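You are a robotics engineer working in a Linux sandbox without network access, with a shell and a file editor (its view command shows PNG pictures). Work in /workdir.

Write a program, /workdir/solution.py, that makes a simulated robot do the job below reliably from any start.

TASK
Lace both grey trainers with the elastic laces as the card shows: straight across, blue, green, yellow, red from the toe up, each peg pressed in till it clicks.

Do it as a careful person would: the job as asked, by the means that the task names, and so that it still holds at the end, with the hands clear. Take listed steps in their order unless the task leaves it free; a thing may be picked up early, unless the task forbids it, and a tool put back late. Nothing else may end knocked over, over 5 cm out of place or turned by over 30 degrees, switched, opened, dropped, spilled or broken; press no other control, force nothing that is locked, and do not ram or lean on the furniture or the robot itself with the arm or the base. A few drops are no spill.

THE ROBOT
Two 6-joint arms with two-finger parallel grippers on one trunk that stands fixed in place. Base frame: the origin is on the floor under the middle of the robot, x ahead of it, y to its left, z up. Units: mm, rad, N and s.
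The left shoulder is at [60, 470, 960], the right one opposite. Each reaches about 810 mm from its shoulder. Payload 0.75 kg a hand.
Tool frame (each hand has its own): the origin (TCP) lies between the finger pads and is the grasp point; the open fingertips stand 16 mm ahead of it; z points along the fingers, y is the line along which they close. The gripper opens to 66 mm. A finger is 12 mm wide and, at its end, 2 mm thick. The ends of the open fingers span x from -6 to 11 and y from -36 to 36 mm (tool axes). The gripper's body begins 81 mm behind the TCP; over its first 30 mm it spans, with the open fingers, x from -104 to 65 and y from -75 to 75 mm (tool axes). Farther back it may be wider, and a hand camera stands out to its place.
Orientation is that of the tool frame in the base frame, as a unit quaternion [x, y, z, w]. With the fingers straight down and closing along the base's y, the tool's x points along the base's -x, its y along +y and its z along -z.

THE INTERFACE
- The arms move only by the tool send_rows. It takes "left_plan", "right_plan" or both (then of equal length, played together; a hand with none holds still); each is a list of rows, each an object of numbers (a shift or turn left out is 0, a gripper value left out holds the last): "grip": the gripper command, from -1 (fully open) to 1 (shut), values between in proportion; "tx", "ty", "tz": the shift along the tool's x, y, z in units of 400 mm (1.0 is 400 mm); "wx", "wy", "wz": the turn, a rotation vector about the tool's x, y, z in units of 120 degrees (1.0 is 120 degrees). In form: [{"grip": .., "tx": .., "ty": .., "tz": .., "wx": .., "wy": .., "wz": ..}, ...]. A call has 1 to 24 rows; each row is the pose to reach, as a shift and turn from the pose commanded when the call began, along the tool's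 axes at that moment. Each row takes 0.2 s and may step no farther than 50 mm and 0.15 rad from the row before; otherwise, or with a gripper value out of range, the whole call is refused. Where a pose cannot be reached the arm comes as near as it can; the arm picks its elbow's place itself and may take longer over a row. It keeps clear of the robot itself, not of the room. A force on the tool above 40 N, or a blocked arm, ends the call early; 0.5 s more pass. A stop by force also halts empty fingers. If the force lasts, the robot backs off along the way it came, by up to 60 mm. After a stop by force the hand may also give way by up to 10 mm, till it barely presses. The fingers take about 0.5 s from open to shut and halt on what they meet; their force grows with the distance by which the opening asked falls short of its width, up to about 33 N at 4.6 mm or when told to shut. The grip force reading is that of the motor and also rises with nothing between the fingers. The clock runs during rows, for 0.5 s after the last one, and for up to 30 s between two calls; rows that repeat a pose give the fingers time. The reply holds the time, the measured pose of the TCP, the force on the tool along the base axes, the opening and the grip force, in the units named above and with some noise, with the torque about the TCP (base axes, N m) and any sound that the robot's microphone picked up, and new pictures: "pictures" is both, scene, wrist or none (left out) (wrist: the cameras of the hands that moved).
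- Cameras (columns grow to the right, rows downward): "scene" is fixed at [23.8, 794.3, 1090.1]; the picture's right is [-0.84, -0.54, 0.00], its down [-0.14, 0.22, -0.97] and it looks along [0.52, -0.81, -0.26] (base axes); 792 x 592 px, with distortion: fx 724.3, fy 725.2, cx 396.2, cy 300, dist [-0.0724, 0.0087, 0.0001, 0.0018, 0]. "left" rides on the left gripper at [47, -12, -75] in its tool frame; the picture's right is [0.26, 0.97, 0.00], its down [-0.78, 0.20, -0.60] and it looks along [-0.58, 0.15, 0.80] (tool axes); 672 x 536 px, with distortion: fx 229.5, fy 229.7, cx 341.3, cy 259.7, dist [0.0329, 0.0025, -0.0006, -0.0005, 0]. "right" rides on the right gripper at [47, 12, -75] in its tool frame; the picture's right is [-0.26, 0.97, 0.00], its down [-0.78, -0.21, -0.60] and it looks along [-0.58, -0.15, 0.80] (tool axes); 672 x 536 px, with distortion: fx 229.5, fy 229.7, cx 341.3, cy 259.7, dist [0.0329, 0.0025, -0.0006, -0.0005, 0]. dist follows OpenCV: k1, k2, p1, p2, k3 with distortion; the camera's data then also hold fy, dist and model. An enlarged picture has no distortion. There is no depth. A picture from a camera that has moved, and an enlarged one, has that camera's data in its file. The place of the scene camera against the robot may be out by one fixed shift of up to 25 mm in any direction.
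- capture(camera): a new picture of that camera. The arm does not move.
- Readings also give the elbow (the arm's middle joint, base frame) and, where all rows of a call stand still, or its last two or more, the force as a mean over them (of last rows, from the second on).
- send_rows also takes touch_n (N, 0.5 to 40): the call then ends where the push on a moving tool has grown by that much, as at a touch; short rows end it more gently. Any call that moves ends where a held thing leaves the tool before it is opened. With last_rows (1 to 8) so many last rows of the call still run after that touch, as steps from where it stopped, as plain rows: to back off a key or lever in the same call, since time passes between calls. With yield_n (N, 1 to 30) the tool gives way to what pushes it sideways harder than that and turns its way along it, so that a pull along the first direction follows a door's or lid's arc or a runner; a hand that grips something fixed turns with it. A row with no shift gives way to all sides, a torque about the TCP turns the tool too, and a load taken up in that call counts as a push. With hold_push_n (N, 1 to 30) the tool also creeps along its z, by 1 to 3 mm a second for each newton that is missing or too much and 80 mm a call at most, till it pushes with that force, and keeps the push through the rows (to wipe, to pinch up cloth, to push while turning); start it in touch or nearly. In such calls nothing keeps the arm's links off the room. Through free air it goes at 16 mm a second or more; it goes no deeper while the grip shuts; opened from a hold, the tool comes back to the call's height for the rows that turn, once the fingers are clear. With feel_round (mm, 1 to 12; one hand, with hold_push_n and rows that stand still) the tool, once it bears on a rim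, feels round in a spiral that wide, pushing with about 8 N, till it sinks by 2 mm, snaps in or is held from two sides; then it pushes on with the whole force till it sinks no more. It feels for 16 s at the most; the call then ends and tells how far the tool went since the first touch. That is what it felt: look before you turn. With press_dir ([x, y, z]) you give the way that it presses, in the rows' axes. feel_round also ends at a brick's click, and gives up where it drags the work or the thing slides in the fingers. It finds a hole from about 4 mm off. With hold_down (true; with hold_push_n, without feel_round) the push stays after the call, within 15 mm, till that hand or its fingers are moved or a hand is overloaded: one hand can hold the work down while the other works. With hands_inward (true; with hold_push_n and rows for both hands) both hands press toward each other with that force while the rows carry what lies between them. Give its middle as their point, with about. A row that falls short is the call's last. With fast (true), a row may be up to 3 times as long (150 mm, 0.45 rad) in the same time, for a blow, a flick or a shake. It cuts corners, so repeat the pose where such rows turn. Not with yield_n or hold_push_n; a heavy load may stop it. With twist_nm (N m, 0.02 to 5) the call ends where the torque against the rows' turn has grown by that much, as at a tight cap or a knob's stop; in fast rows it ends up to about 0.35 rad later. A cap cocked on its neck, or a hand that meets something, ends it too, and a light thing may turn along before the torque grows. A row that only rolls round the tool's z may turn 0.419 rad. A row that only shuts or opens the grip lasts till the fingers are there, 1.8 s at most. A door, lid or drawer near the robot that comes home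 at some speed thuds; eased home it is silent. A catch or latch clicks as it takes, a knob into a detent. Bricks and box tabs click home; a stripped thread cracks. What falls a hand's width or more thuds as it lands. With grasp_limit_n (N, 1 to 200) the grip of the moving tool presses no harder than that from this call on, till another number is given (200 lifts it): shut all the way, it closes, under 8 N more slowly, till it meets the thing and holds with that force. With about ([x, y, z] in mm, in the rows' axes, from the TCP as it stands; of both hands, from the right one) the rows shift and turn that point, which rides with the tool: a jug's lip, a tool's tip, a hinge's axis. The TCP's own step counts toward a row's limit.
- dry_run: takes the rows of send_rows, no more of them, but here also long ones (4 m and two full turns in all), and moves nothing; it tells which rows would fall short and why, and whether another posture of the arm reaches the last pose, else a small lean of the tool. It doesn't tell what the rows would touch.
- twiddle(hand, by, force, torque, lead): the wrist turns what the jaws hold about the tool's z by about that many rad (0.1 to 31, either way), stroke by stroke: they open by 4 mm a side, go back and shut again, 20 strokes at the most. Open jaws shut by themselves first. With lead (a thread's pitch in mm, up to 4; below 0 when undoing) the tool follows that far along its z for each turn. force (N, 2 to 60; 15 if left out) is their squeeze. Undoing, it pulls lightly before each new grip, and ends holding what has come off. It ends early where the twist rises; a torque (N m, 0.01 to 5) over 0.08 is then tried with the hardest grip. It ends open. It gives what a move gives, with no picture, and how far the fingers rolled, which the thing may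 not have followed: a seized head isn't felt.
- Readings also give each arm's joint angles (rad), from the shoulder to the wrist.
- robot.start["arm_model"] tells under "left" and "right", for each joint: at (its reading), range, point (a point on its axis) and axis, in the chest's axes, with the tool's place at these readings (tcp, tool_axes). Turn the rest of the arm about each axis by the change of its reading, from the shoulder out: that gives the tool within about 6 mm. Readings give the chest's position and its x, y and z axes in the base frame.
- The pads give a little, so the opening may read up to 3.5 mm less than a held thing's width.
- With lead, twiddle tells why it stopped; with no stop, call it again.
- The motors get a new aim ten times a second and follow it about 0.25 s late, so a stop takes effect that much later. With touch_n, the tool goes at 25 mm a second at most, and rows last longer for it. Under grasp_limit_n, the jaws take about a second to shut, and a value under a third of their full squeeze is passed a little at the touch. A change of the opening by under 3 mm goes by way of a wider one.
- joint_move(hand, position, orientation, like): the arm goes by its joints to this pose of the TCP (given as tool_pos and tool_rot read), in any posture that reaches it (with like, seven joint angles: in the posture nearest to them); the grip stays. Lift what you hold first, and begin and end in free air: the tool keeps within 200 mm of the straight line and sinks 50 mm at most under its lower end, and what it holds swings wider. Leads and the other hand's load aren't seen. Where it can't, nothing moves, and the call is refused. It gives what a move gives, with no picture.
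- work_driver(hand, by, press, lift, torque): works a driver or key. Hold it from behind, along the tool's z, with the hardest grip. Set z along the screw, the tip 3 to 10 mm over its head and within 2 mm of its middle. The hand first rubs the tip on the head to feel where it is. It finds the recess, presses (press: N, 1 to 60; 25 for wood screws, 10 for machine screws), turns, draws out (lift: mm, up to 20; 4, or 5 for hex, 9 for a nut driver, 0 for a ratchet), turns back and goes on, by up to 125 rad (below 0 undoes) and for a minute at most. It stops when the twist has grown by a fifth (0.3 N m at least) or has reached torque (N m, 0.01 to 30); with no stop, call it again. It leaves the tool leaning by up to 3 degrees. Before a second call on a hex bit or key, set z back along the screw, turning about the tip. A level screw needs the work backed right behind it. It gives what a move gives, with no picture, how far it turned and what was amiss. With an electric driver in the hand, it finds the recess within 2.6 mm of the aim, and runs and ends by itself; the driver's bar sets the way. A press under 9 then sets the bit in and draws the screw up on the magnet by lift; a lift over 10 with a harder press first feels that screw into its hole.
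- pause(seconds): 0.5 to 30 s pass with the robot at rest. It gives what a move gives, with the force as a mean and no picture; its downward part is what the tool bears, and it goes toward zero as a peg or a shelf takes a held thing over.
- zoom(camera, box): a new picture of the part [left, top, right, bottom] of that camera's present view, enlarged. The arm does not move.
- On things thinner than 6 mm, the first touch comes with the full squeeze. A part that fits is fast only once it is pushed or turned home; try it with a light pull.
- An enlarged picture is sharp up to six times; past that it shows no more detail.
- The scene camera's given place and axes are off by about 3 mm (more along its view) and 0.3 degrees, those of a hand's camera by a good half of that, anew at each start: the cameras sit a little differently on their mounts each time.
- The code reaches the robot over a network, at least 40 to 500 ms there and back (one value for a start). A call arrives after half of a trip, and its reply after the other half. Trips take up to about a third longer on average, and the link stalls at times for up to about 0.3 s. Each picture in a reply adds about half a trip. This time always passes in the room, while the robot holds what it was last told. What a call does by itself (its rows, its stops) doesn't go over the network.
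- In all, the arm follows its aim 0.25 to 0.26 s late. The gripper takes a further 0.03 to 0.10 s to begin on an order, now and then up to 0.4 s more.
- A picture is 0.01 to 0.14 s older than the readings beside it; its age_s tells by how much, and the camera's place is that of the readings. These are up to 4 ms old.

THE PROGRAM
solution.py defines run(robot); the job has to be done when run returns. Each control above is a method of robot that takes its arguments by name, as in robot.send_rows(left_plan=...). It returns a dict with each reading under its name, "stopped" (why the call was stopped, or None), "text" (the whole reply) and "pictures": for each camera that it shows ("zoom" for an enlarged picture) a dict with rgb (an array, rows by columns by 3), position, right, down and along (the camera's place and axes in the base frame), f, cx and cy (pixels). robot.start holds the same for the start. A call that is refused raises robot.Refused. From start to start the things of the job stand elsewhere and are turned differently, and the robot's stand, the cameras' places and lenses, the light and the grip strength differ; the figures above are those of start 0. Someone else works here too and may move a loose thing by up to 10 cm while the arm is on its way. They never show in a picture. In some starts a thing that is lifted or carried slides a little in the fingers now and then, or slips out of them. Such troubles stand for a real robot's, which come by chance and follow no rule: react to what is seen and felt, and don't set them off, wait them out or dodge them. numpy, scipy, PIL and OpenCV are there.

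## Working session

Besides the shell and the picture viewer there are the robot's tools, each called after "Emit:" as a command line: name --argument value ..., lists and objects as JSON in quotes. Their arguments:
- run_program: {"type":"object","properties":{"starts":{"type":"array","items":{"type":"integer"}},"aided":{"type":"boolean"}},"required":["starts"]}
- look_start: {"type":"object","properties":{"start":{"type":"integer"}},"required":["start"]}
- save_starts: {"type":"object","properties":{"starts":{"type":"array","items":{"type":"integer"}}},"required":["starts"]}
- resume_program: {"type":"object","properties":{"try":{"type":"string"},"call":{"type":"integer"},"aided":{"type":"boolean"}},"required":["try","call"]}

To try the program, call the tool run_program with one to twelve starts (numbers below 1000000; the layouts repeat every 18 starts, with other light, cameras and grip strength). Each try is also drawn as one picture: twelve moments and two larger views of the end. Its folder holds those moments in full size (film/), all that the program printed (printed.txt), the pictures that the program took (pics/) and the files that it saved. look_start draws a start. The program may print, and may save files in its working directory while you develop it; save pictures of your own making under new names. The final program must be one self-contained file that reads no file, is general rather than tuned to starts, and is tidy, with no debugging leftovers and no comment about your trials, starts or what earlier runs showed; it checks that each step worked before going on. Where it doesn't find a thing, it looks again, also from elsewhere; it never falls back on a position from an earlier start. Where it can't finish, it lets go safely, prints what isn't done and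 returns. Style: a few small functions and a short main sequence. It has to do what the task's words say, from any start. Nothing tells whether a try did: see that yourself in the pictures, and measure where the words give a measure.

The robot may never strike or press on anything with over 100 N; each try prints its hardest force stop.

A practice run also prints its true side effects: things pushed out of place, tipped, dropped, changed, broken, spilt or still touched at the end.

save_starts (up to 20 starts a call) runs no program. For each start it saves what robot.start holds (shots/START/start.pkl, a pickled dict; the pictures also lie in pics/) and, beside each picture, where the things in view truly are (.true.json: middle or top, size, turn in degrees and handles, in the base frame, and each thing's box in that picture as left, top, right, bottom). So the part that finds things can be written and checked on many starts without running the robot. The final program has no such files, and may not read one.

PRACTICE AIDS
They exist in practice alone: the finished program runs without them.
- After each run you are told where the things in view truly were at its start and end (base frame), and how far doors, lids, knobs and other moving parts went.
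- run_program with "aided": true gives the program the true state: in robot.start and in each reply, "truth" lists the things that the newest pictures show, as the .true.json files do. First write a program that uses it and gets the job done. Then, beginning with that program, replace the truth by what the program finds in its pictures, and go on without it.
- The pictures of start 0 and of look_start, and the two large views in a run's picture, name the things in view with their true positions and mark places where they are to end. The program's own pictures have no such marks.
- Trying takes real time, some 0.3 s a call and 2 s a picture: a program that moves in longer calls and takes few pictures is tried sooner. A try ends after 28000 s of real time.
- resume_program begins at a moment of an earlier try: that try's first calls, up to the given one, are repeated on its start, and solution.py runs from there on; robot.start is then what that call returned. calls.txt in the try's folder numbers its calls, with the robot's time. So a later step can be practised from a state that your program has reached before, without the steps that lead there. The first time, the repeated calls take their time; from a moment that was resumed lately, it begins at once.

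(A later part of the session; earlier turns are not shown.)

```bash
cd /workdir && cat src/c_shoe.py
```

```text
# A left shoe's eyelets, pair by pair from the toe, outer one first (x to the toe, y to the left), and their axes.
EYELET_HEIGHT = 78.6
EYELETS = np.array([[37.2, 25.6, -6.7], [37.2, -25.7, -6.8], [12.2, 27.5, -1.7], [12.4, -27.3, -1.8],
                    [-12.5, 28.6, 3.2], [-12.0, -28.55, 2.9], [-37.55, 29.75, 7.8], [-36.9, -29.9, 6.8]])
EYELET_AXES = unit([[.32, -.04, .95], [.32, .03, .95], [.22, .12, .97], [.21, -.14, .97],
                    [.26, .2, .945], [.22, -.25, .94], [.19, .36, .91], [.14, -.53, .84]])
HOLE = 2.25
# Cross-sections of a shoe from heel to toe: place, half width, and height against the middle of the eyelets.
SECTIONS = np.array([[-156, 0, 5], [-148, 24, 12], [-130, 36, 10], [-100, 42, 8], [-60, 44, 11], [-37, 45, 7.3], [37, 53, -7],
                     [60, 53, -14], [90, 47, -20], [108, 36, -27], [126, 0, -45]])


def fit_disc(grey, centre, shape):
    """The ellipse that bounds a dark disc in a lighter ring, or None."""
    radii = np.linspace(0.3, 1.7, 29)
    for _ in range(3):
        spokes = CIRCLE @ shape.T
        profile = sample(grey, centre + radii[:, None] * spokes[:, None])
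        dark, light = np.median(profile[:, :4]), np.median(profile[:, 19:27], axis=1)
        if np.percentile(light, 15) < 1.45 * dark:
            return None
        level = (dark + np.minimum(light, np.median(light))) / 2
        k, j = np.maximum((profile > level[:, None]).argmax(1), 1), np.arange(len(CIRCLE))
        r = radii[k - 1] + 0.05 * np.clip((level - profile[j, k - 1]) / (profile[j, k] - profile[j, k - 1] + 1e-6), 0, 1)
        centre, (a, b), t = cv2.fitEllipse((centre + r[:, None] * spokes).astype(np.float32))
        if not 0.5 < a <= b < 200:
            return None
        centre, shape = np.array(centre), about(UP, np.radians(t))[:2, :2] * [a / 2, b / 2]
    return (centre, shape) if r.std() < 0.05 + 0.25 / a else None


def dark_discs(rgb, radius):
    """Middles and radii of the dark discs of about this radius (pixels) that lie on something grey."""
    colour = rgb.astype(np.float32)
    grey = cv2.GaussianBlur(colour.mean(2), (0, 0), 0.6) + 8
    found = []
    for level in np.geomspace(16, 150, 18):
        _, labels, stats, centres = cv2.connectedComponentsWithStats((grey < level).astype(np.uint8), connectivity=4)
        area = stats[:, 4]
        for i in np.flatnonzero((area > 0.4 * radius ** 2) & (area < 9 * radius ** 2) & (area > 0.4 * stats[:, 2] * stats[:, 3])):
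            x, y, w, h = stats[i, :4]
            if i == 0 or any(norm(centres[i] - c) < max(2, min(w, h) / 2) for c, _ in found):
                continue
            spread, axes = np.linalg.eigh(np.cov(np.argwhere(labels[y:y + h, x:x + w] == i)[:, ::-1].T, bias=True) + np.eye(2) / 12)
            if spread[0] > 0.06 * spread[1] and area[i] > 0.88 * 4 * np.pi * np.sqrt(spread.prod()):
                disc = fit_disc(grey, centres[i], axes * 2 * np.sqrt(spread))
                if disc:
                    found.append(disc)
    around = [np.median(sample(colour, c + 3.0 * CIRCLE @ shape.T), axis=0) for c, shape in found]
    return np.array([[*c, np.linalg.norm(shape, 2)] for (c, shape), (r, _, b) in zip(found, around) if b > 0.7 * r]).reshape(-1, 3)


class Shoe:
    def __init__(self, sign, p, R):
        self.sign, self.p, self.R, self.clicked = sign, np.array(p, float), R, set()

    def eyelets(self):
        return self.p + (EYELETS * [1, self.sign, 1]) @ self.R.T

    def axes(self):
        return (EYELET_AXES * [1, self.sign, 1]) @ self.R.T

    def seat(self, k):
        """The pose of a peg that is home in an eyelet."""
        eyelets, axis = self.eyelets(), self.axes()[k]
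        return Peg(eyelets[k] + HEAD * axis, -axis, across(eyelets[k ^ 1] - eyelets[k], axis))

    def above(self, X, margin=0.0):
        """How far points are above the shoe, grown sideways by a margin."""
        x, y, z = np.moveaxis((X - self.p) @ self.R, -1, 0)
        tongue = (np.abs(y) + margin < 16) & (np.abs(x + 5) < 50)
        x, y = x - np.clip(x, -margin, margin), np.maximum(np.abs(y) - margin, 0)
        half, top = (np.interp(x, SECTIONS[:, 0], SECTIONS[:, k]) for k in (1, 2))
        return z + EYELET_HEIGHT + 8 * tongue - (top + EYELET_HEIGHT) * np.maximum(1 - ((y + 0.01) / (half + 0.001)) ** 6, 0) ** 0.2

    def discs(self, view):
        if 'discs' not in view.maps:
            discs = dark_discs(view.rgb, HOLE * view.scale(self.p))
            size = discs[:, 2] / HOLE / view.scale(view.at_height(discs[:, :2], self.p[2])) if len(discs) else discs[:, 2]
            view.maps['discs'] = discs[(size > 0.6) & (size < 1.7), :2]
        return view.maps['discs']

    def match(self, view, within):
        """The numbers and pixels of the eyelets that show near where they are expected."""
        seen = self.discs(view)
        near = norm(view.pixels(self.eyelets())[:, None] - seen) < within * view.scale(self.eyelets())[:, None]
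        ks = np.flatnonzero(near.sum(1) == 1)
        return ks, seen[np.nonzero(near[ks])[1]]

    def search(self, view):
        """All full patterns of eyelets in a picture: for each, its middle and its eyelets' numbers and pixels."""
        seen = self.discs(view)
        if len(seen) < 7:
            return []
        P, M = (view.at_height(uv, self.p[2])[:, :2] @ [1, 1j] for uv in (seen, view.pixels(self.eyelets())))
        i, j, row = grid(range(len(P)), range(len(P)), [0, 2, 4, 6])
        ratio = (P[i] - P[j]) / (M[row] - M[row + 1])
        ok = (np.abs(np.abs(ratio) - 1) < 0.2) & (np.abs(np.angle(ratio)) < 1.2)
        guesses = P[i[ok], None] + ratio[ok, None] * (M - M[row[ok], None])
        misses = np.abs(guesses[..., None] - P)
        patterns = []
        for miss in sorted(misses, key=lambda m: np.minimum(m.min(1), 7).sum()):
            ks = np.flatnonzero(miss.min(1) < 7)
            which = miss.argmin(1)[ks]
            if len(ks) >= 7 and all(abs(P[which].mean() - middle) > 60 for middle, _, _ in patterns):
                patterns.append((P[which].mean(), ks, seen[which]))
        return patterns

    def fit(self, view, ks, seen, shift, spin):
        """Slide and turn the shoe on the table so that its eyelets lie where a picture shows them."""
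        model, scale = self.eyelets()[ks] - self.p, view.scale(self.p)

        def misses(x):
            found = view.pixels(self.p + [*x[:2], 0] + model @ about(UP, x[2]).T) - seen
            return np.r_[found.ravel() / scale / 0.25, x / [shift, shift, spin]]
        x = least_squares(misses, np.zeros(3), x_scale=[1, 1, 0.01], loss='soft_l1', f_scale=3).x
        self.p, self.R = self.p + [*x[:2], 0], about(UP, x[2]) @ self.R
        say('  shoe', ks, x[:2], np.degrees(x[2]).round(1), np.abs(misses(x)[:-3]).max(initial=0).round(1) / 4, level=2)  #dbg

    def follow(self, view):
        """Keep up with small shifts of the shoe."""
        self.fit(view, *self.match(view, 7), 3, 0.015)


def bearing_to(a, b):
    return np.arctan2(b[1] - a[1], b[0] - a[0])


def view_pose(arm, X, distance, lean, side=0.0, roll=0.0):
    """Joint angles that put a point in plain view. The hand leans back to its shoulder, or so far to the side of it."""
    back = leaning(lean + np.arange(0.01, 0.7, 0.08), bearing_to(X, arm.shoulder) + arm.sign * side)
    R = frame(-back, -UP) @ about(UP, arm.sign * roll)
    q = arm.joints(X - apply(R, [15 - 0.12 * (distance - 100), 0, distance]), R)
    return next(iter(q[arm.room(q) > 0.1]), None)


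def park(arm):
    arm.swing(arm.joints(np.array([340, arm.sign * 430, 1000.0]), frame(-leaning(0.3, np.pi), -X_AXIS)))


def find_shoes(arms):
    """The left and the right shoe."""
    shoes = []
    for x, y in ((470, 80), (400, 80), (540, 80), (440, 170), (440, 0), (520, 170), (520, 0), (340, 80)):
        for arm in arms:
            X = np.array([x, arm.sign * y, TABLE + EYELET_HEIGHT])
            arm.swing(view_pose(arm, X, 200, 0.2, 0.3))
            view = arm.zoom(X, 140)
            park(arm)
            for _, ks, seen in Shoe(1, X, np.eye(3)).search(view):
                shoe = Shoe(1, X, np.eye(3))
                shoe.fit(view, ks, seen, 300, 1)
                if all(norm(shoe.p - other.p) > 80 for other in shoes):
                    shoes.append(shoe)
            if len(shoes) == 2:
                shoes.sort(key=lambda shoe: -shoe.p[1])
                shoes[1].sign = -1
                return shoes
    raise Failed('the two shoes were not found')


def fit_arm(arm, shoe, sights):
    """Fit the joints' offsets, the camera's seat and the shoe's pose to pictures of the eyelets; gives each picture's miss (mm)."""
    def misses(x):
        arm.offsets, arm.mount, shoe.p, shoe.R = np.r_[0, x[:5]], x[5:11], x[11:14], turn(x[14:])
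        return [(arm.place(view).pixels(shoe.eyelets()[ks]) - seen).ravel() / view.scale(shoe.p) for view, ks, seen in sights]

    def weighed(x):
        usual = np.r_[x[:11], x[13] - TABLE - EYELET_HEIGHT, x[14:16]] / [.006, .006, .04, .04, .04, 1.5, 1.5, 1.5, .003, .003, .003, 0.2, .01, .01]
        return np.r_[np.concatenate(misses(x)) / 0.15, usual]
    x = np.r_[arm.offsets[1:], arm.mount, shoe.p, turn_of(shoe.R)]
    left = misses(least_squares(weighed, x, x_scale='jac', loss='soft_l1', f_scale=2, max_nfev=15).x)
    arm.note(arm.reply)
    return np.array([np.sqrt(np.mean(miss ** 2)) for miss in left])


def calibrate(arm, shoe):
    """Look at the eyelets from many sides, to learn where the hand truly is."""
    sights = []
    for lean, side, roll, distance in ((.35, 0, 0, 120), (.4, -.6, 0, 90), (.45, -.3, -1.5, 100), (.6, -.5, np.pi, 100), (.4, -.9, np.pi, 60),
                                       (.5, .8, 0, 110), (.45, .3, 1.5, 70), (.75, .6, np.pi, 70), (.5, 1.0, np.pi, 110), (.7, -.5, np.pi, 45)):
        q = view_pose(arm, shoe.p, distance, lean, side, roll)
        if q is None:
            continue
        arm.swing(q)
        view = arm.zoom(shoe.p, 65)
        found = [pattern[1:] for pattern in shoe.search(view) if abs(pattern[0] - shoe.p[:2] @ [1, 1j]) < 70]
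        ks, seen = found[0] if found else shoe.match(view, 5 if len(sights) >= 4 else 0)
        if len(ks) >= 4:
            sights.append((view, ks, seen))
            misses = fit_arm(arm, shoe, sights)
    while len(sights) >= 5 and misses.max() > 0.45:
        sights.pop(misses.argmax())
        misses = fit_arm(arm, shoe, sights)
    say('calibrated', arm.side, len(sights), misses.max().round(2), shoe.p)  #dbg
    if len(sights) < 5:
        raise Failed('the eyelets of the %s shoe were not seen well enough' % arm.side)
```

```bash
cd /workdir && cat src/d_bench.py src/e_plan.py
```

```text
BOARD = np.array([75.0, 55.0, 12.0])
OPENING = 21.0


def hand_points(width):
    """Points on the outside of the hand at an opening, in the tool's axes."""
    back, edge, face, finger = grid([0, 2.5, 5, 8, 12, 17, 24, 33, 45, 58], [-1, 0, 1], [0, 1], [-1, 1])
    fingers = np.c_[TIP[0] + edge * (5 + 0.36 * back), finger * (width / 2 + face * (2 + 0.27 * back)), TIP[2] - back]
    body = [grid([-22, 22], [-width / 2 - 32, width / 2 + 32], [-46]), grid([-30, 0, 30], [-75, -38, 0, 38, 75], [-81]),
            grid([48, 66], [-22, 22], [-70]), grid([-104, -70], [-24, 24], [-100]), grid([-100], [-24, 24], [-135]),
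            grid([-45, 45], [-45, 45], [-150, -215])]
    return np.vstack([fingers] + [np.transpose(part) for part in body])


class Bench:
    """One arm with its shoe, and what it knows of the room round them."""

    def __init__(self, arm, shoe, shoes):
        self.arm, self.shoe, self.shoes = arm, shoe, shoes
        self.board, self.loose, self.clutter = None, {}, np.zeros((0, 3))
        self.middle = (shoes[0].p + shoes[1].p) / 2
        self.focus = shoe.p

    def beside_shoe(self, x, y):
        return np.stack(np.broadcast_arrays(self.shoe.p[0] + x, self.shoe.p[1] + self.arm.sign * y, TABLE), -1)

    def on_board(self, X, margin=0.0):
        if self.board is None:
            return np.zeros(X.shape[:-1], bool)
        return np.max(np.abs((X - self.board[0]) @ self.board[1])[..., :2] - BOARD[:2], axis=-1) < margin

    def above(self, X, margin=0.0):
        """How far points are above the table, the board and the shoes."""
        return np.min([X[..., 2] - TABLE - BOARD[2] * self.on_board(X, margin + 2)] + [shoe.above(X, margin) for shoe in self.shoes], axis=0)

    def unknown(self, X):
        """How high things may stand: the card behind the toes and other work to the sides, beyond the lace in hand."""
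        ahead, aside = np.abs(X - self.middle)[..., 1], np.abs(self.focus - self.middle)[1]
        card = np.clip(2.6 * (X[..., 0] - max(self.middle[0] + 150, self.focus[0] + 25)), 0, 215)
        return np.maximum(card, np.clip(1.3 * (ahead - max(385, aside + 25)), 0, 140))

    def crowding(self, p, R, width=OPENING, margin=0.0):
        """By how much the hand at these poses comes too near to something (mm)."""
        points = hand_points(width)
        need = margin + 0.07 * (TIP[2] - points[:, 2])
        X = p[..., None, :] + points @ inverse(R)
        short = np.maximum(need - np.minimum(self.above(X, need), X[..., 2] - TABLE - self.unknown(X)), 0).max(-1)
        if len(self.clutter) and not margin:
            gaps = cKDTree(self.clutter).query(X[..., :84, :], distance_upper_bound=3)[0]
            short = short + np.minimum(np.maximum(2.5 - gaps, 0).sum(-1) / 4, 3)
        return short

    def travel(self, goal, hanging=0):
        """Go to a posture by a way that is high enough, also for a lace that hangs so far down."""
        arm = self.arm
        for height in TABLE + np.array([0, 70, 110, 150, 190, 230, 270]):
            first, last = arm.raised(arm.q, height), arm.raised(goal, height)
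            p, R = arm.pose(np.linspace(first, last, 25))
            if self.crowding(p, R, arm.width, 18).max() == 0 and self.above(p + R @ TIP, 25).min() > hanging:
                break
        for q, fast in ((first, False), (last, not hanging), (goal, False)):
            if np.abs(q - arm.q).max() > 0.02 or q is goal and last is not goal:
                arm.swing(q, fast)

    def views_of(self, X, distance, radius, count):
        """Pictures of a point from different sides, none of them from behind a shoe."""
        arm, views = self.arm, []
        lean, side, roll = grid(np.arange(0.02, 0.9, 0.12), np.arange(-2.0, 2.1, 0.4) + np.random.uniform(-0.2, 0.2), [-0.8, 0, 0.8])
        R = frame(-leaning(lean, bearing_to(X, arm.shoulder) + side), leaning(np.pi / 2, bearing_to(X, arm.shoulder) + roll))
        p = X - R @ [15 - 0.12 * (distance - 100), 0, distance]
        q, eyes = arm.joints(p, R), p + R @ arm.eye[0]
        rays = unit(eyes - X)
        blocked = (self.above(X + np.arange(25, 130, 10)[:, None, None] * rays) < 6).any(0)
        cost = 100 * (arm.room(q) < 0.1) + 10 * self.crowding(p, R, 66, 18) + 10 * blocked + 2 * angle(rays, UP) + np.random.uniform(0, 0.2, len(q))
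        for _ in range(count):
            i = np.argmin(cost + 0.3 * np.abs(q - arm.q).max(1))
            if cost[i] >= 100:
                raise Failed('a place cannot be looked at')
            self.travel(q[i])
            views.append(arm.zoom(X, radius))
            cost = cost + 25 * np.maximum(0.6 - angle(rays, rays[i]), 0)
        return views

    def find_board(self, view):
        """The board beside the shoe is a rectangle that is redder than the table."""
        x, y = np.meshgrid(np.arange(-160, 141, 2.0), np.arange(30, 290, 2.0) , indexing='ij')
        X = self.beside_shoe(x, y) + BOARD[2] * UP
        rgb = sample(view.rgb, view.pixels(X)) + 5.0
        red = np.log(rgb[..., 0] / rgb[..., 1])
        red, best = np.clip((red - np.median(red)) / 0.08, 0, 1).astype(np.float32), 0.4
        for yaw in np.radians(np.arange(-20, 21, 2)):
            out = np.max(np.abs((X[:101, :91] - X[50, 45]) @ about(UP, yaw))[..., :2] - BOARD[:2], axis=-1)
            rim = ((out < 0) & (out > -10)) * 1.0 - ((out > 0) & (out < 10))
            score = cv2.filter2D(red, -1, 2 * rim / np.abs(rim).sum())
            if score.max() > best:
                best, self.board = score.max(), (X.reshape(-1, 3)[score.argmax()], about(UP, yaw))
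        say('board', best, self.board and self.board[0] - self.shoe.p, level=2)  #dbg

    def landed(self, view, uv):
        """Where the rays of these pixels come to the height of a lace that lies on something."""
        X = view.p + np.arange(60, 700, 2.0)[:, None, None] * view.rays(uv)
        return X[(self.above(X) < 6).argmax(0), np.arange(len(uv))]

    def sightings(self, view, colour):
        """Patches of a colour that may be a loose lace, the likeliest first, each as a few points."""
        mask = cv2.morphologyEx((tint(view, colour) > 0.3).astype(np.uint8), cv2.MORPH_CLOSE, np.ones((9, 9)))
        _, labels, stats, _ = cv2.connectedComponentsWithStats(mask)
        other, found = self.shoes[self.shoe is self.shoes[0]], []
        for i in np.flatnonzero(stats[1:, 4] > 25)[:40] + 1:
            uv = np.argwhere(labels == i)[:, ::-1]
            X = self.landed(view, uv[::len(uv) // 40 + 1])
            middle, length = (X.min(0) + X.max(0)) / 2, norm(X[:, None] - X).max()
            area, (ahead, aside, _) = len(uv) / view.scale(middle) ** 2, middle - self.shoe.p
            if 60 < area < 1100 and -270 < ahead < 235 and -200 < self.arm.sign * aside < 480 and other.above(middle) > 0.1 + middle[2] - TABLE - 30:
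                found.append((abs(length - LACES[colour][0] - 12) + 40 * (self.arm.sign * aside < -40), X))
        return [X for _, X in sorted(found, key=lambda f: f[0])]

    def survey(self):
        """Look over the table, part by part; yields the pictures."""
        for x, y in ((-10, 160), (-20, 300), (120, 170), (-130, 170), (-30, 75), (-40, -85), (0, 0), (130, 320), (-140, 320), (150, -40), (-190, -40)):
            self.focus = X = self.beside_shoe(x, y)
            self.arm.open_to(66)
            try:
                yield self.views_of(X, 230, 170, 1)[0]
            except Failed:
                continue

    def inspect(self, colour, X):
        """The pegs of a colour that lie round a point; other laces near them are noted."""
        self.focus = X
        self.arm.open_to(66)
        views = self.views_of(X, 105, 62, 2)
        on_shoe = min(norm(X - shoe.p) for shoe in self.shoes) < 170
        if norm(X - self.shoe.p) < 70:
            for view in views:
                self.shoe.follow(view)
        pegs = find_pegs(views, colour, X, 64, (TABLE, TABLE + (115 if on_shoe else 42)))
        points = np.vstack([np.zeros((0, 3))] + [peg.centre + np.transpose(grid(*[np.arange(-30, 31, 2)] * 2, np.arange(-10, 11, 2))) for peg in pegs])
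        filled = [np.all([sample(tint(view, other), view.pixels(points)) > 0.5 for view in views], axis=0) for other in LACES if other != colour and pegs]
        self.clutter = points[np.any(filled, axis=0) & (self.above(points) > 0)] if pegs else points
        say(' see', colour, [describe(self, peg) for peg in pegs], len(self.clutter))  #dbg
        return pegs

    def find_lace(self, colour):
        """The pegs of this side's lace of a colour: where it was last seen, or else wherever it is now."""
        def places():
            if colour in self.loose:
                yield self.loose[colour]
            for view in self.survey():
                yield from self.sightings(view, colour)[:2]
        for X in places():
            pegs = self.inspect(colour, (X.min(0) + X.max(0)) / 2)
            if len(pegs) == 1:
                pegs = self.inspect(colour, pegs[0].centre + 20 * pegs[0].cord * [1, 1, 0])
            if pegs:
                self.loose[colour] = np.linspace(pegs[0].centre, pegs[:2][-1].centre, 8)
                return pegs[:2]
        raise Failed('the lace was not found')

    def look_round(self):
        """Note where the board and the laces lie."""
        for count, view in enumerate(self.survey()):
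            if self.board is None:
                self.find_board(view)
            for colour in LACES:
                for X in self.sightings(view, colour)[:1]:
                    if colour not in self.loose and abs(norm(X[:, None] - X).max() - LACES[colour][0] - 12) < 18:
                        self.loose[colour] = X
            if len(self.loose) == len(LACES) or count == 4:
                break
        say('survey', count, {c: (X.mean(0) - self.shoe.p)[:2].round() for c, X in self.loose.items()}, level=2)  #dbg


def strain(arm, p, R):
    """A cost for poses near or past the limits of the reach."""
    room = arm.room(arm.joints(p, R))
    return np.where(room < 0, 1000, 8 * np.maximum(0.15 - room, 0))


def pose_cost(bench, p, R, width=OPENING):
    cost = strain(bench.arm, p, R)
    cost[cost < 100] += 1.5 * bench.crowding(p[cost < 100], R[cost < 100], width)
    return cost


def gripping(peg, roll, slant, flip):
    """Tool poses that pinch a peg's head: roll round its axis from the cord, slant from its axis, and the camera's side."""
    axes = peg.axes() @ about(UP, roll) @ about(Y_AXIS, slant)
    R = axes @ about(UP, np.pi * flip)
    return peg.centre + 2.2 * R[..., 2] - 0.8 * peg.axis * np.asarray(slant < 1.7)[..., None] - R @ TIP, R


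def grips(bench, peg, tried):
    """The usable grips on a peg: their poses, the peg's poses in the hand, and their costs."""
    roll, slant, flip = grid(np.radians(np.arange(-180, 180, 10)), np.radians(np.arange(5, 180, 10)), [0, 1])
    p, R = gripping(peg, roll, slant, flip)
    cost = np.interp(np.degrees(np.abs(roll)), [0, 50, 90, 110, 140, 160, 180], [0, 0, 1.2, 6, 6, 0.5, 0.3])
    cost = cost + pose_cost(bench, p, R) + strain(bench.arm, p - 25 * R[..., 2], R)
    for centre, before in tried:
        cost += 3 * (norm(centre - peg.centre) < 8) * np.maximum(1 - norm(turn_of(before.T @ R)), 0)
    pushed = np.where(np.abs(roll) < 2, np.clip(roll, -1.05, 1.05) - roll, 0)
    cords = apply(about(peg.axis, -pushed), peg.cord)
    held = Peg(peg.centre, peg.axis, cords).seen_from(p, R)
    keep = np.argsort(cost)[:min((cost < 12).sum(), 200)]
    return p[keep], R[keep], held[keep], cost[keep]


def carrying(held, goal):
    """The tool pose that brings a held peg to a goal."""
    R = goal.axes() @ inverse(held.axes())
    return goal.centre - apply(R, held.centre), R


def best_of(bench, held, goals, costs, width):
    """For each held peg, the cheapest of some goals: the costs and the goals' numbers."""
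    p, R = carrying(held[:, None], goals)
    costs = np.broadcast_to(costs, p.shape[:2]) + strain(bench.arm, p + 25 * UP, R)
    total = np.full(costs.shape, 1000.0)
    total[costs < 50] = costs[costs < 50] + pose_cost(bench, p[costs < 50], R[costs < 50], width)
    return total.min(1), total.argmin(1)


def seatings(bench, held, k):
    """For each held peg, the cost of pressing it into an eyelet, and the pose in which that is best done."""
    seat = bench.shoe.seat(k)
    spin, tilt = grid(np.radians(np.arange(-60, 61, 10)), [0, 1, 2, 3, 4])
    tilts = 0.2 * np.array([[0, 0, 0], [1, 0, 0], [-1, 0, 0], [0, 1, 0], [0, -1, 0]])[tilt] @ seat.axes().T
    R = turn(tilts) @ about(seat.axis, spin)
    goals = Peg(seat.centre + HEAD * (seat.axis - R @ seat.axis), R @ seat.axis, R @ seat.cord)
    slant = angle(held.axis, UP)
    awkward = 2.0 * (held.axis[:, 0] > 0.3) + np.interp(np.degrees(slant), [0, 50, 75, 95, 110], [0, 0, 1, 4, 100])
    cost, best = best_of(bench, held, goals, awkward[:, None] + (spin / 0.5) ** 2 + 2.5 * (tilt > 0), 15)
    return cost, goals[best]


def table_lies(bench, colour):
    """Poses in which a peg may be laid down beside the shoe so that it is easy to grip for lacing, and their costs."""
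    x, y, bearing, hand = grid([-150, -110, -45, -10, 25, 100], [120, 150, 180, 210, 250], np.radians(np.arange(0, 360, 30)), [-1, 1])
    axis, cord = leaning(np.pi / 2, bearing), leaning(np.pi / 2, bearing + hand * np.pi / 2)
    middle = bench.beside_shoe(x, y)
    reach = middle[:, None] + np.array([-42, 0, 42, 0, 0])[:, None] * cord[:, None] + np.array([0, 0, 0, -20, 20])[:, None] * axis[:, None]
    on = bench.on_board(reach, -4).all(1)
    lies = Peg(middle - 30 * cord + (HEAD + 1.5 + BOARD[2] * on[:, None]) * UP, axis, cord)
    others = np.vstack([bench.shoe.p] + [X for other, X in bench.loose.items() if other != colour])
    cost = 20 * (~on & bench.on_board(reach, 8).any(1)) + np.maximum(30 - cKDTree(others[:, :2]).query(reach[..., :2])[0].min(1), 0) / 2
    wanted = hand == -bench.arm.sign
    taken = Peg(lies.centre + 60 * cord * ~wanted[:, None], axis, np.where(wanted[:, None], cord, -cord))
    p, R = gripping(taken, np.pi / 2 * bench.arm.sign, np.radians(50), 0)
    cost = cost + 1.0 * ~wanted + 2 * pose_cost(bench, p, R) + 2 * strain(bench.arm, p - 50 * R[..., 2], R) + norm(middle - bench.beside_shoe(-20, 150)) / 200
    keep = np.argsort(cost)[:60]
    return lies[keep], cost[keep]


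def flap_lies(bench, k):
    """Poses in which a peg may be laid down on the shoe next to its eyelet, best with the pin toward the heel, and their costs."""
    seat = bench.shoe.seat(k)
    pitch, spin, roll = grid(np.radians(np.arange(10, 121, 15)), [-0.6, -0.3, 0, 0.3, 0.6], [-0.8, -0.4, 0, 0.4, 0.8])
    R = about(UP, spin) @ about(bench.shoe.R[:, 1], pitch) @ about(seat.axis, roll)
    centre = seat.centre + np.outer(np.interp(pitch, [0, 1.0, 1.6], [10, 4, 2.5]), UP) + 2 * seat.cord
    return Peg(centre, R @ seat.axis, R @ seat.cord), (np.abs(pitch - 1.1) + np.abs(spin) + 0.6 * np.abs(roll)) * 3


def layings(bench, held, colour, k):
    """For each held peg, the cost of laying it down for a better grip, and the pose in which that is best done."""
    goals, costs = flap_lies(bench, k) if k ^ 1 in bench.shoe.clicked else table_lies(bench, colour)
    cost, best = best_of(bench, held, goals, costs, OPENING)
    return cost, goals[best]


def choose(bench, colour, pegs, k, tried):
    """Which peg to take and by which pose; how it then sits in the hand; and whether it can go straight to its eyelet."""
    options = [(peg, *grips(bench, peg, tried)) for peg in pegs]
    plans = []
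    for direct, handicap in ((True, 0), (False, 5)):
        for peg, p, R, held, cost in options:
            if len(cost):
                total = cost + (seatings(bench, held, k) if direct else layings(bench, held, colour, k))[0]
                i = total.argmin()
                plans.append((total[i] + handicap, peg, (p[i], R[i]), held[i], direct))
                say('  plan', direct, cost[i].round(1), total[i].round(1), describe_grip(bench, peg, R[i]), level=2)  #dbg
        if plans and min(plan[0] for plan in plans) < 5:
            break
    if not plans or min(plan[0] for plan in plans) > 40:
        raise Failed('no grip on the lace can be reached')
    return min(plans, key=lambda plan: plan[0])[1:]
```

```bash
cd /workdir && cat src/f_act.py; echo ------; cat exp_common.py; echo ------; cat exp.py; echo -----; tail -30 runs/017_start1/solution.py; cat show.py; cat dev.py; ls runs | tail -30
```

```text
def pick(bench, colour, peg, p, R):
    """Pinch a peg's head, after a last look at it, and lift it a little."""
    arm = bench.arm
    back = max(b for b in (25, 32, 40) if b == 25 or arm.room(arm.joints(p - b * R[:, 2], R)) > 0)
    arm.open_to(OPENING)
    bench.travel(arm.joints(p - back * R[:, 2], R))
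    seen, area = track_peg(arm.zoom(peg.centre, 22), colour, peg)
    say('  track', seen.centre - peg.centre, round(area), level=2)  #dbg
    if area > 45 or norm(seen.centre - peg.centre) > 6:
        raise Failed('the lace has moved')
    p = p + seen.centre - peg.centre
    arm.go(p - 12 * R[:, 2], R, 12, within=1.0)
    arm.go(p, R, 3)
    say('  at', (arm.p + arm.R @ TIP - p - R @ TIP) @ R, level=2)  #dbg
    arm.open_to(0)
    say('  width', arm.width, level=2)  #dbg
    if not 8.5 < arm.width < 13:
        raise Failed('the grip missed the peg')
    arm.go(p + 12 * UP, R, 6)


def check_hold(bench, colour, held):
    """See how the peg sits in the hand."""
    arm = bench.arm
    view = arm.zoom(arm.p + arm.R @ (held.centre + [4, 0, 8]), 36)
    seen, area = held_peg(view, colour, held)
    say('  held', seen.centre, np.degrees([np.arctan2(-seen.axis[0], seen.axis[2]), np.arctan2(-held.axis[0], held.axis[2]), angle(seen.cord, held.cord)]).round(), round(area), arm.width, level=2)  #dbg
    KEEP[-1]['held'] = seen.centre, seen.axis, seen.cord  #dbg
    if arm.width < 8.5 or area > 40:
        raise Failed('the peg has slipped')
    return seen, view


def bring(bench, held, goal, clear, trailing):
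    """Carry a held peg to so far above a goal. A trailing peg is set down first, where the cord is to point."""
    arm = bench.arm
    p, R = carrying(held, goal)
    if trailing is not None:
        way = [p + along * trailing + (clear + up) * UP for along, up in ((42, 55), (34, 32), (22, 14), (9, 3))]
        bench.travel(arm.raised(arm.joints(way[0] - 30 * UP, R), way[0][2]), hanging=62)
        for point in way[1:]:
            arm.swing(arm.raised(arm.joints(point - 5 * UP, R), point[2]), False)
    arm.swing(arm.joints(p + clear * UP, R), False)


def let_go(bench):
    arm = bench.arm
    arm.follow([arm.q])
    arm.open_to(OPENING - 2)
    arm.swing(arm.raised(arm.q, arm.p[2] + 30), False)


def lay_down(bench, colour, held, k):
    """Put the held peg down where it can be gripped better."""
    fixed = k ^ 1 in bench.shoe.clicked
    held = check_hold(bench, colour, held)[0]
    cost, goals = layings(bench, held[None], colour, k)
    goal = goals[0]
    say(' lay', cost.round(1), describe(bench, goal))  #dbg
    if cost[0] < 100:
        bring(bench, held, goal, 6, None if fixed else goal.cord)
        bench.arm.go(*carrying(held, goal), 3)
        if not fixed:
            bench.loose[colour] = np.linspace(goal.centre, goal.centre + 60 * goal.cord, 8)
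    let_go(bench)


def press_in(bench, colour, held, k):
    """Press the held peg into an eyelet till it clicks; gives None, or else how the peg now sits in the hand."""
    arm, shoe = bench.arm, bench.shoe
    first = k ^ 1 not in shoe.clicked
    goal = seatings(bench, held[None], k)[1][0]
    bring(bench, held, goal, 17, unit(shoe.seat(k).cord * [1, 1, 0]) if first else None)
    bench.loose[colour] = shoe.eyelets()[[k, k ^ 1]]
    for force in (15, 20, 25):
        held, view = check_hold(bench, colour, held)
        shoe.follow(view)
        cost, goals = seatings(bench, held[None], k)
        if cost[0] > 15:
            break
        (p, R), up = carrying(held, goals[0]), -goals[0].axis
        arm.go(p + 15 * up, R, 6)
        arm.go(p + 10.5 * up, R, 2, within=0.8)
        start = held.moved(arm.p, arm.R)  #dbg
        arm.send(np.zeros((10, 6)), hold_push_n=force, feel_round=4, press_dir=[float(v) for v in held.axis])
        say(' press', k, cost.round(1), 'spin/tilt', np.degrees([angle(goals[0].cord, shoe.seat(k).cord), angle(goals[0].axis, shoe.seat(k).axis)]).round(), 'from', start.seen_from(shoe.seat(k).centre, shoe.seat(k).axes()).centre, 'to', held.moved(arm.p, arm.R).seen_from(shoe.seat(k).centre, shoe.seat(k).axes()).centre, arm.reply.get('heard'), str(arm.reply['stopped'])[:24], arm.width)  #dbg
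        if 'snap' in str(arm.reply.get('heard')):
            shoe.clicked.add(k)
            let_go(bench)
            return None
        arm.follow([arm.q])
        arm.go(p + 17 * up, R, 4)
    return held


def lace(bench, row, colour):
    """Bring both pegs of a lace home in a pair of eyelets, the inner one first; gives whether they are."""
    shoe, tried = bench.shoe, []
    for _ in range(ATTEMPTS):
        try:
            pegs = bench.find_lace(colour)
            seats = {k: [peg for peg in pegs if norm(peg.centre - shoe.seat(k).centre) < 3] for k in (2 * row + 1, 2 * row)}
            shoe.clicked -= {k for k in seats if not seats[k] and len(pegs) == 2}
            if shoe.clicked >= set(seats):
                return True
            k = next(k for k in seats if k not in shoe.clicked)
            free = [peg for peg in pegs if not (k ^ 1 in shoe.clicked and peg in seats[k ^ 1])]
            peg, (p, R), held, direct = choose(bench, colour, free, k, tried)
            say(' take', k, direct, describe_grip(bench, peg, R))  #dbg
            tried.append((peg.centre, R))
            pick(bench, colour, peg, p, R)
            held = press_in(bench, colour, held, k) if direct else held
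            if held is not None:
                lay_down(bench, colour, held, k)
        except Failed as trouble:
            say(' FAILED', trouble)  #dbg
            let_go(bench)
    return False


ATTEMPTS = 6
------

import pickle, time, sys, traceback
np.set_printoptions(suppress=True, linewidth=200, precision=1)
KEEP, LOG, LINES, CLOCK, LEVEL = [], [], [], [0.0], [1]
def say(*a, level=1):
    line = '%.0f #%d ' % (CLOCK[0], len(KEEP)) + ' '.join(str(x) for x in a)
    LINES.append(line)
    if level <= LEVEL[0]: print(line)
def stop_text(reply):
    keys = tuple(k + ':' for k in reply)
    return [l[:150] for l in reply['text'].split('\n') if not l.startswith(keys) or l.startswith('stopped')]
def describe(bench, peg):
    q = peg.seen_from(bench.shoe.p, bench.shoe.R); s = [1, bench.arm.sign, 1]
    return '(%.0f %.0f %.0f|%.1f %.1f %.1f|%.1f %.1f %.1f)' % (*(q.centre * s), *(q.axis * s), *(q.cord * s))
def describe_grip(bench, peg, R):
    z = peg.axes().T @ R[:, 2]
    return 'roll %.0f slant %.0f flip %d lean %.0f' % (np.degrees(np.arctan2(z[1], z[0])), np.degrees(np.arccos(z[2])), R[:, 0] @ peg.axis > 0, np.degrees(angle(-R[:, 2], UP)))
def keeping(f):
    def g(self, *a, **k):
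        v = f(self, *a, **k)
        fr = sys._getframe(1); names = []
        while fr and len(names) < 3: names.append(fr.f_code.co_name); fr = fr.f_back
        KEEP.append(dict(by=names, side=self.side, p=v.p, R=v.R, tool=v.tool, q=v.q, armq=self.q, width=self.width, args=a, time=self.reply['time_s']))
        return v
    return g
Arm.zoom = keeping(Arm.zoom)
def noting(f):
    def g(self, reply):
        CLOCK[0] = max(CLOCK[0], reply['time_s']); return f(self, reply)
    return g
Arm.note = noting(Arm.note)
def dump(**more):
    pickle.dump(dict(views=KEEP, moves=LOG, **more), open('log.pkl', 'wb')); open('log.txt', 'w').write('\n'.join(LINES) + '\n')
def revive(robot, run, side):
    n = run.split('start')[1]; d = pickle.load(open(f'/workdir/runs/{run}/log.pkl', 'rb')); o = d['out'][side]
    robot.start.setdefault('arm_model', pickle.load(open(f'/workdir/shots/{int(n)}/start.pkl', 'rb'))['arm_model'])
    A = Arm(robot, side); A.offsets, A.mount = o['offsets'], o['mount']; A.note(A.reply)
    shoe = Shoe(A.sign, o['p'], o['R']); other = Shoe(-A.sign, o['p'] - [0, 170 * A.sign, 0], o['R'])
    A.grip = 1.0 if A.width < 13 else 1 - A.width / 33
    return Bench(A, shoe, [shoe, other][::A.sign]), d
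------
def run(robot):
    LEVEL[0] = 2; R = []
    bench, d = revive(robot, '017_start2', 'left'); arm, shoe = bench.arm, bench.shoe
    held = Peg(*d['views'][19]['held']); k = 1
    def show(tag):
        s = shoe.seat(k); h = held.moved(arm.p, arm.R).seen_from(s.centre, s.axes()); r = arm.reply
        R.append((arm.q, arm.backward(*arm.aim), r['left_contact_force'], r['left_wrist_torque']))
        say(tag, h.centre, h.axis[:2] * 57, np.array(r['left_contact_force']), (arm.backward(*arm.aim) - arm.q) * 1000, r.get('heard'))
    arm.sync(); show('sync')
    held, view = check_hold(bench, 'blue', held); shoe.follow(view)
    goal = seatings(bench, held[None], k)[1][0]; (p, Rr), up = carrying(held, goal), -goal.axis
    for h, step in ((15, 6), (10.5, 2), (10.5, 2), (7, 2), (4, 2), (1, 2)):
        arm.go(p + h * up, Rr, step); show(h)
    for i in range(12):
        p0, R0 = arm.aim; v = -3 * up @ R0; arm.aim = p0 - 3 * up, R0
        arm.send([[*(v / 400), 0, 0, 0]] * 2); show('push %d' % (3 * i + 3))
        if arm.reply.get('heard') or arm.reply['stopped']: break
    pickle.dump(R, open('r.pkl', 'wb')); arm.zoom(shoe.p, 50)
-----
        fr = sys._getframe(1); names = []
        while fr and len(names) < 3: names.append(fr.f_code.co_name); fr = fr.f_back
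        KEEP.append(dict(by=names, side=self.side, p=v.p, R=v.R, tool=v.tool, q=v.q, armq=self.q, width=self.width, args=a, time=self.reply['time_s']))
        return v
    return g
Arm.zoom = keeping(Arm.zoom)
def noting(f):
    def g(self, reply):
        CLOCK[0] = max(CLOCK[0], reply['time_s']); return f(self, reply)
    return g
Arm.note = noting(Arm.note)
def dump(**more):
    pickle.dump(dict(views=KEEP, moves=LOG, **more), open('log.pkl', 'wb')); open('log.txt', 'w').write('\n'.join(LINES) + '\n')
def run(robot):
    t0 = time.process_time(); out = {}; LEVEL[0] = 0
    arms = [Arm(robot, s) for s in ('left', 'right')]
    for A in arms: park(A)
    try:
        shoes = find_shoes(arms)
        for A, shoe in zip(arms, shoes):
            calibrate(A, shoe); bench = Bench(A, shoe, shoes)
            out[A.side] = dict(offsets=A.offsets, mount=A.mount, p=shoe.p, R=shoe.R, eye=A.eye)
            bench.look_round()
            for row, colour in list(enumerate(LACES))[:2]:
                say('LACE', A.side, colour, lace(bench, row, colour), level=0)
            bench.travel(A.raised(A.q, 960)); park(A)
    except Exception:
        say(traceback.format_exc()[-600:], level=0)
    finally:
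        dump(out=out); print('cpu', round(time.process_time() - t0))
from data import *
run,cols,w=sys.argv[1],int(sys.argv[2]),int(sys.argv[3]); ims=[];lab=[]
for a in sys.argv[4:]:
    n,ks=a.split(':'); d,vs=run_views(f'runs/{run}_start{n}')
    for k in ks.split(','):
        for i in range(int(k.split('-')[0]),int(k.split('-')[-1])+1):
            kk,f=vs[i-1]; v=view_of(kk,f); im=v.rgb.copy()
            if 'held' in kk: im=draw_peg(v,Peg(*kk['held']).moved(*v.tool))
            for X in kk.get('marks',[]): cv2.drawMarker(im,tuple(np.clip(v.pixels(X),-999,9999).astype(int)),(0,255,0),0,8)
            ims.append(im); lab.append(f'{n} #{i}')
mont(ims,'v/a.png',cols,w,int(w*.8),lab)
import pickle,sys,glob,json,os
exec(open('/workdir/src/a_core.py').read()); [exec(open(f).read(),globals()) for f in sorted(glob.glob('/workdir/src/*.py'))[1:]]
from mont import mont
np.set_printoptions(suppress=True,linewidth=200,precision=2)
class Fake:
    def send_rows(s,**k): return s.start
    def __init__(s,n): s.start=pickle.load(open(f'/workdir/shots/{n}/start.pkl','rb'))
def draw_peg(view,peg,im=None,col=(255,0,255)):
    im=view.rgb.copy() if im is None else im
    F=frame(peg.axis,peg.cord); P=lambda X:(view.pixels(peg.centre+np.array(X)@F.T)*16).astype(np.int32)
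    X=np.vstack([np.c_[r*CIRCLE,np.full(48,z)] for r,z in ((4.9,-6),(5.7,-5.7),(6,-4.9),(6,4.9),(5.7,5.7),(4.9,6))])
    cv2.polylines(im,[cv2.convexHull(P(X))],True,col,1,cv2.LINE_AA,4)
    cv2.polylines(im,[P([[0,0,6],[0,0,14]])],False,(0,255,255),2,cv2.LINE_AA,4)
    cv2.polylines(im,[P([[6,0,0],[14,0,0]])],False,(255,255,255),1,cv2.LINE_AA,4)
    return im
def crop(im,view,c,r=22):
    u=view.pixels(c); h=int(r*view.f/((c-view.p)@view.R[:,2]))
    return cv2.getRectSubPix(im,(int(2.5*h),2*h),(float(u[0]),float(u[1])))
from PIL import Image
def load(f):
    d=json.load(open(f+'.json')); d['rgb']=np.array(Image.open(f+'.png').convert('RGB')); return d
_z,_n=Arm.zoom,Arm.note
exec(open('/workdir/exp_common.py').read()); Arm.zoom,Arm.note=_z,_n; np.set_printoptions(precision=2)
def benches(n,d):
    shoes=[Shoe(s,d['out'][k]['p'],d['out'][k]['R']) for k,s in (('left',1),('right',-1))]; B={}
    for side,sh in zip(('left','right'),shoes):
        o=d['out'][side]; A=Arm(Fake(n),side); A.offsets,A.mount,A.eye=o['offsets'],o['mount'],o['eye']; B[side]=Bench(A,sh,shoes)
    return B
006_start0
007_start0
008_start0
008_start17
009_start0
010_start0
011_start0
012_start0
013_start0
014_start0
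015_start1
015_start3
016_start1
016_start10
016_start11
016_start12
016_start2
016_start3
016_start4
016_start5
016_start6
016_start7
016_start8
016_start9
017_start0
017_start1
017_start2
017_start3
017_start4
017_start7
```

View /workdir/start0/pics/000_scene.png

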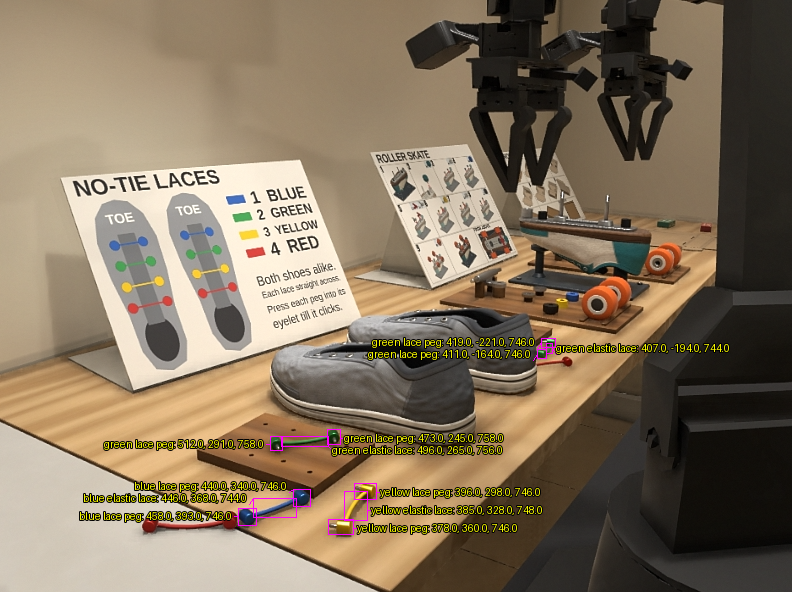

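Emit:
resume_program --try "017_start2" --call 66

```text
start 2: the program ran to its end; ended at 97 s after 11 calls; force stops 0; side effects: tie blue left a is still touched; tie blue left is still touched; picture: runs/018_start2/film.png
truly, at the start (base frame, mm): blue elastic lace middle [427.0, 341.0, 746.0]; blue lace peg middle [444.0, 318.0, 746.0], turned 136.0 degrees; blue lace peg middle [404.0, 358.0, 746.0], turned -47.0 degrees; blue elastic lace middle [543.0, -176.0, 745.0]; blue lace peg middle [534.0, -202.0, 746.0], turned 75.0 degrees; blue lace peg middle [542.0, -148.0, 746.0], turned -94.0 degrees; green elastic lace middle [488.0, 426.0, 744.0]; green lace peg middle [459.0, 417.0, 746.0], turned 25.0 degrees; green lace peg middle [515.0, 441.0, 746.0], turned -160.0 degrees; green elastic lace middle [592.0, -217.0, 744.0]; green lace peg middle [604.0, -245.0, 746.0], turned 113.0 degrees; green lace peg middle [595.0, -187.0, 746.0], turned -94.0 degrees; yellow elastic lace middle [327.0, 225.0, 743.0]; yellow lace peg middle [343.0, 198.0, 746.0], turned 121.0 degrees; yellow lace peg middle [323.0, 256.0, 746.0], turned -83.0 degrees; yellow elastic lace middle [480.0, -158.0, 746.0]
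truly, at the end (base frame, mm): blue elastic lace middle [511.0, 93.0, 818.0]; blue lace peg middle [510.0, 65.0, 814.0], turned 99.0 degrees; blue lace peg middle [512.0, 121.0, 817.0], turned -103.0 degrees; blue elastic lace middle [543.0, -176.0, 745.0]; blue lace peg middle [534.0, -202.0, 746.0], turned 75.0 degrees; blue lace peg middle [542.0, -148.0, 746.0], turned -94.0 degrees; green elastic lace middle [488.0, 426.0, 744.0]; green lace peg middle [459.0, 417.0, 746.0], turned 25.0 degrees; green lace peg middle [515.0, 441.0, 746.0], turned -160.0 degrees; green elastic lace middle [592.0, -217.0, 744.0]; green lace peg middle [604.0, -245.0, 746.0], turned 113.0 degrees; green lace peg middle [595.0, -187.0, 746.0], turned -94.0 degrees; yellow elastic lace middle [327.0, 225.0, 743.0]; yellow lace peg middle [343.0, 198.0, 746.0], turned 121.0 degrees; yellow lace peg middle [323.0, 256.0, 746.0], turned -83.0 degrees; yellow elastic lace middle [480.0, -158.0, 746.0]
89 #0 sync [ -1.8  -6.7 -14.4] [1.7 3.9] [-0.1  0.8 -0.8] [ -0.3 -22.3  -7.   -1.5  -0.5   0. ] None
89 #1   held [ 3.3 -0.1 15.5] [52. 50.  1.] 2 10.7
89 #1   shoe [] [0. 0.] 0.0 0.0
90 #1 15 [  2.1   0.9 -13.7] [ 0.2 -0.1] [-7.7 10.1  0.4] [ -0.4  -4.4 -22.4   4.    6.8  -1.8] None
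91 #1 10.5 [ 2.2  1.1 -8.9] [0.2 0.2] [ 1.2 -2.1  3.7] [  4.   -3.4 -13.3   3.7   4.   -4.3] None
92 #1 10.5 [ 1.8  1.1 -9.3] [ 0.  -0.1] [-6.1 11.   1.4] [  5.4  -5.9 -18.5   1.4   5.2  -2.3] None
93 #1 7 [ 0.4  1.2 -7.8] [0.2 0.2] [ 3.2 -3.4  4.6] [ 3.7 -6.1  0.  -0.4 -1.4  5. ] None
94 #1 4 [ 0.1  1.5 -5.9] [0.1 0.5] [ 0.4 -0.7  6.1] [ 3.6 -4.  -2.1 10.2  1.7  1.2] None
96 #1 1 [ 0.3  1.8 -4.9] [0.1 0.9] [ 5.6 -7.5  8.7] [ 3.2 -2.3 -2.4 17.4  3.9 -3.5] None
96 #1 push 3 [ 0.1  1.8 -1.4] [0.1 0.9] [ 6.3 -8.9  8.2] [ 2.8 -0.6 -7.4 18.5  8.9 -5.2] snap
```

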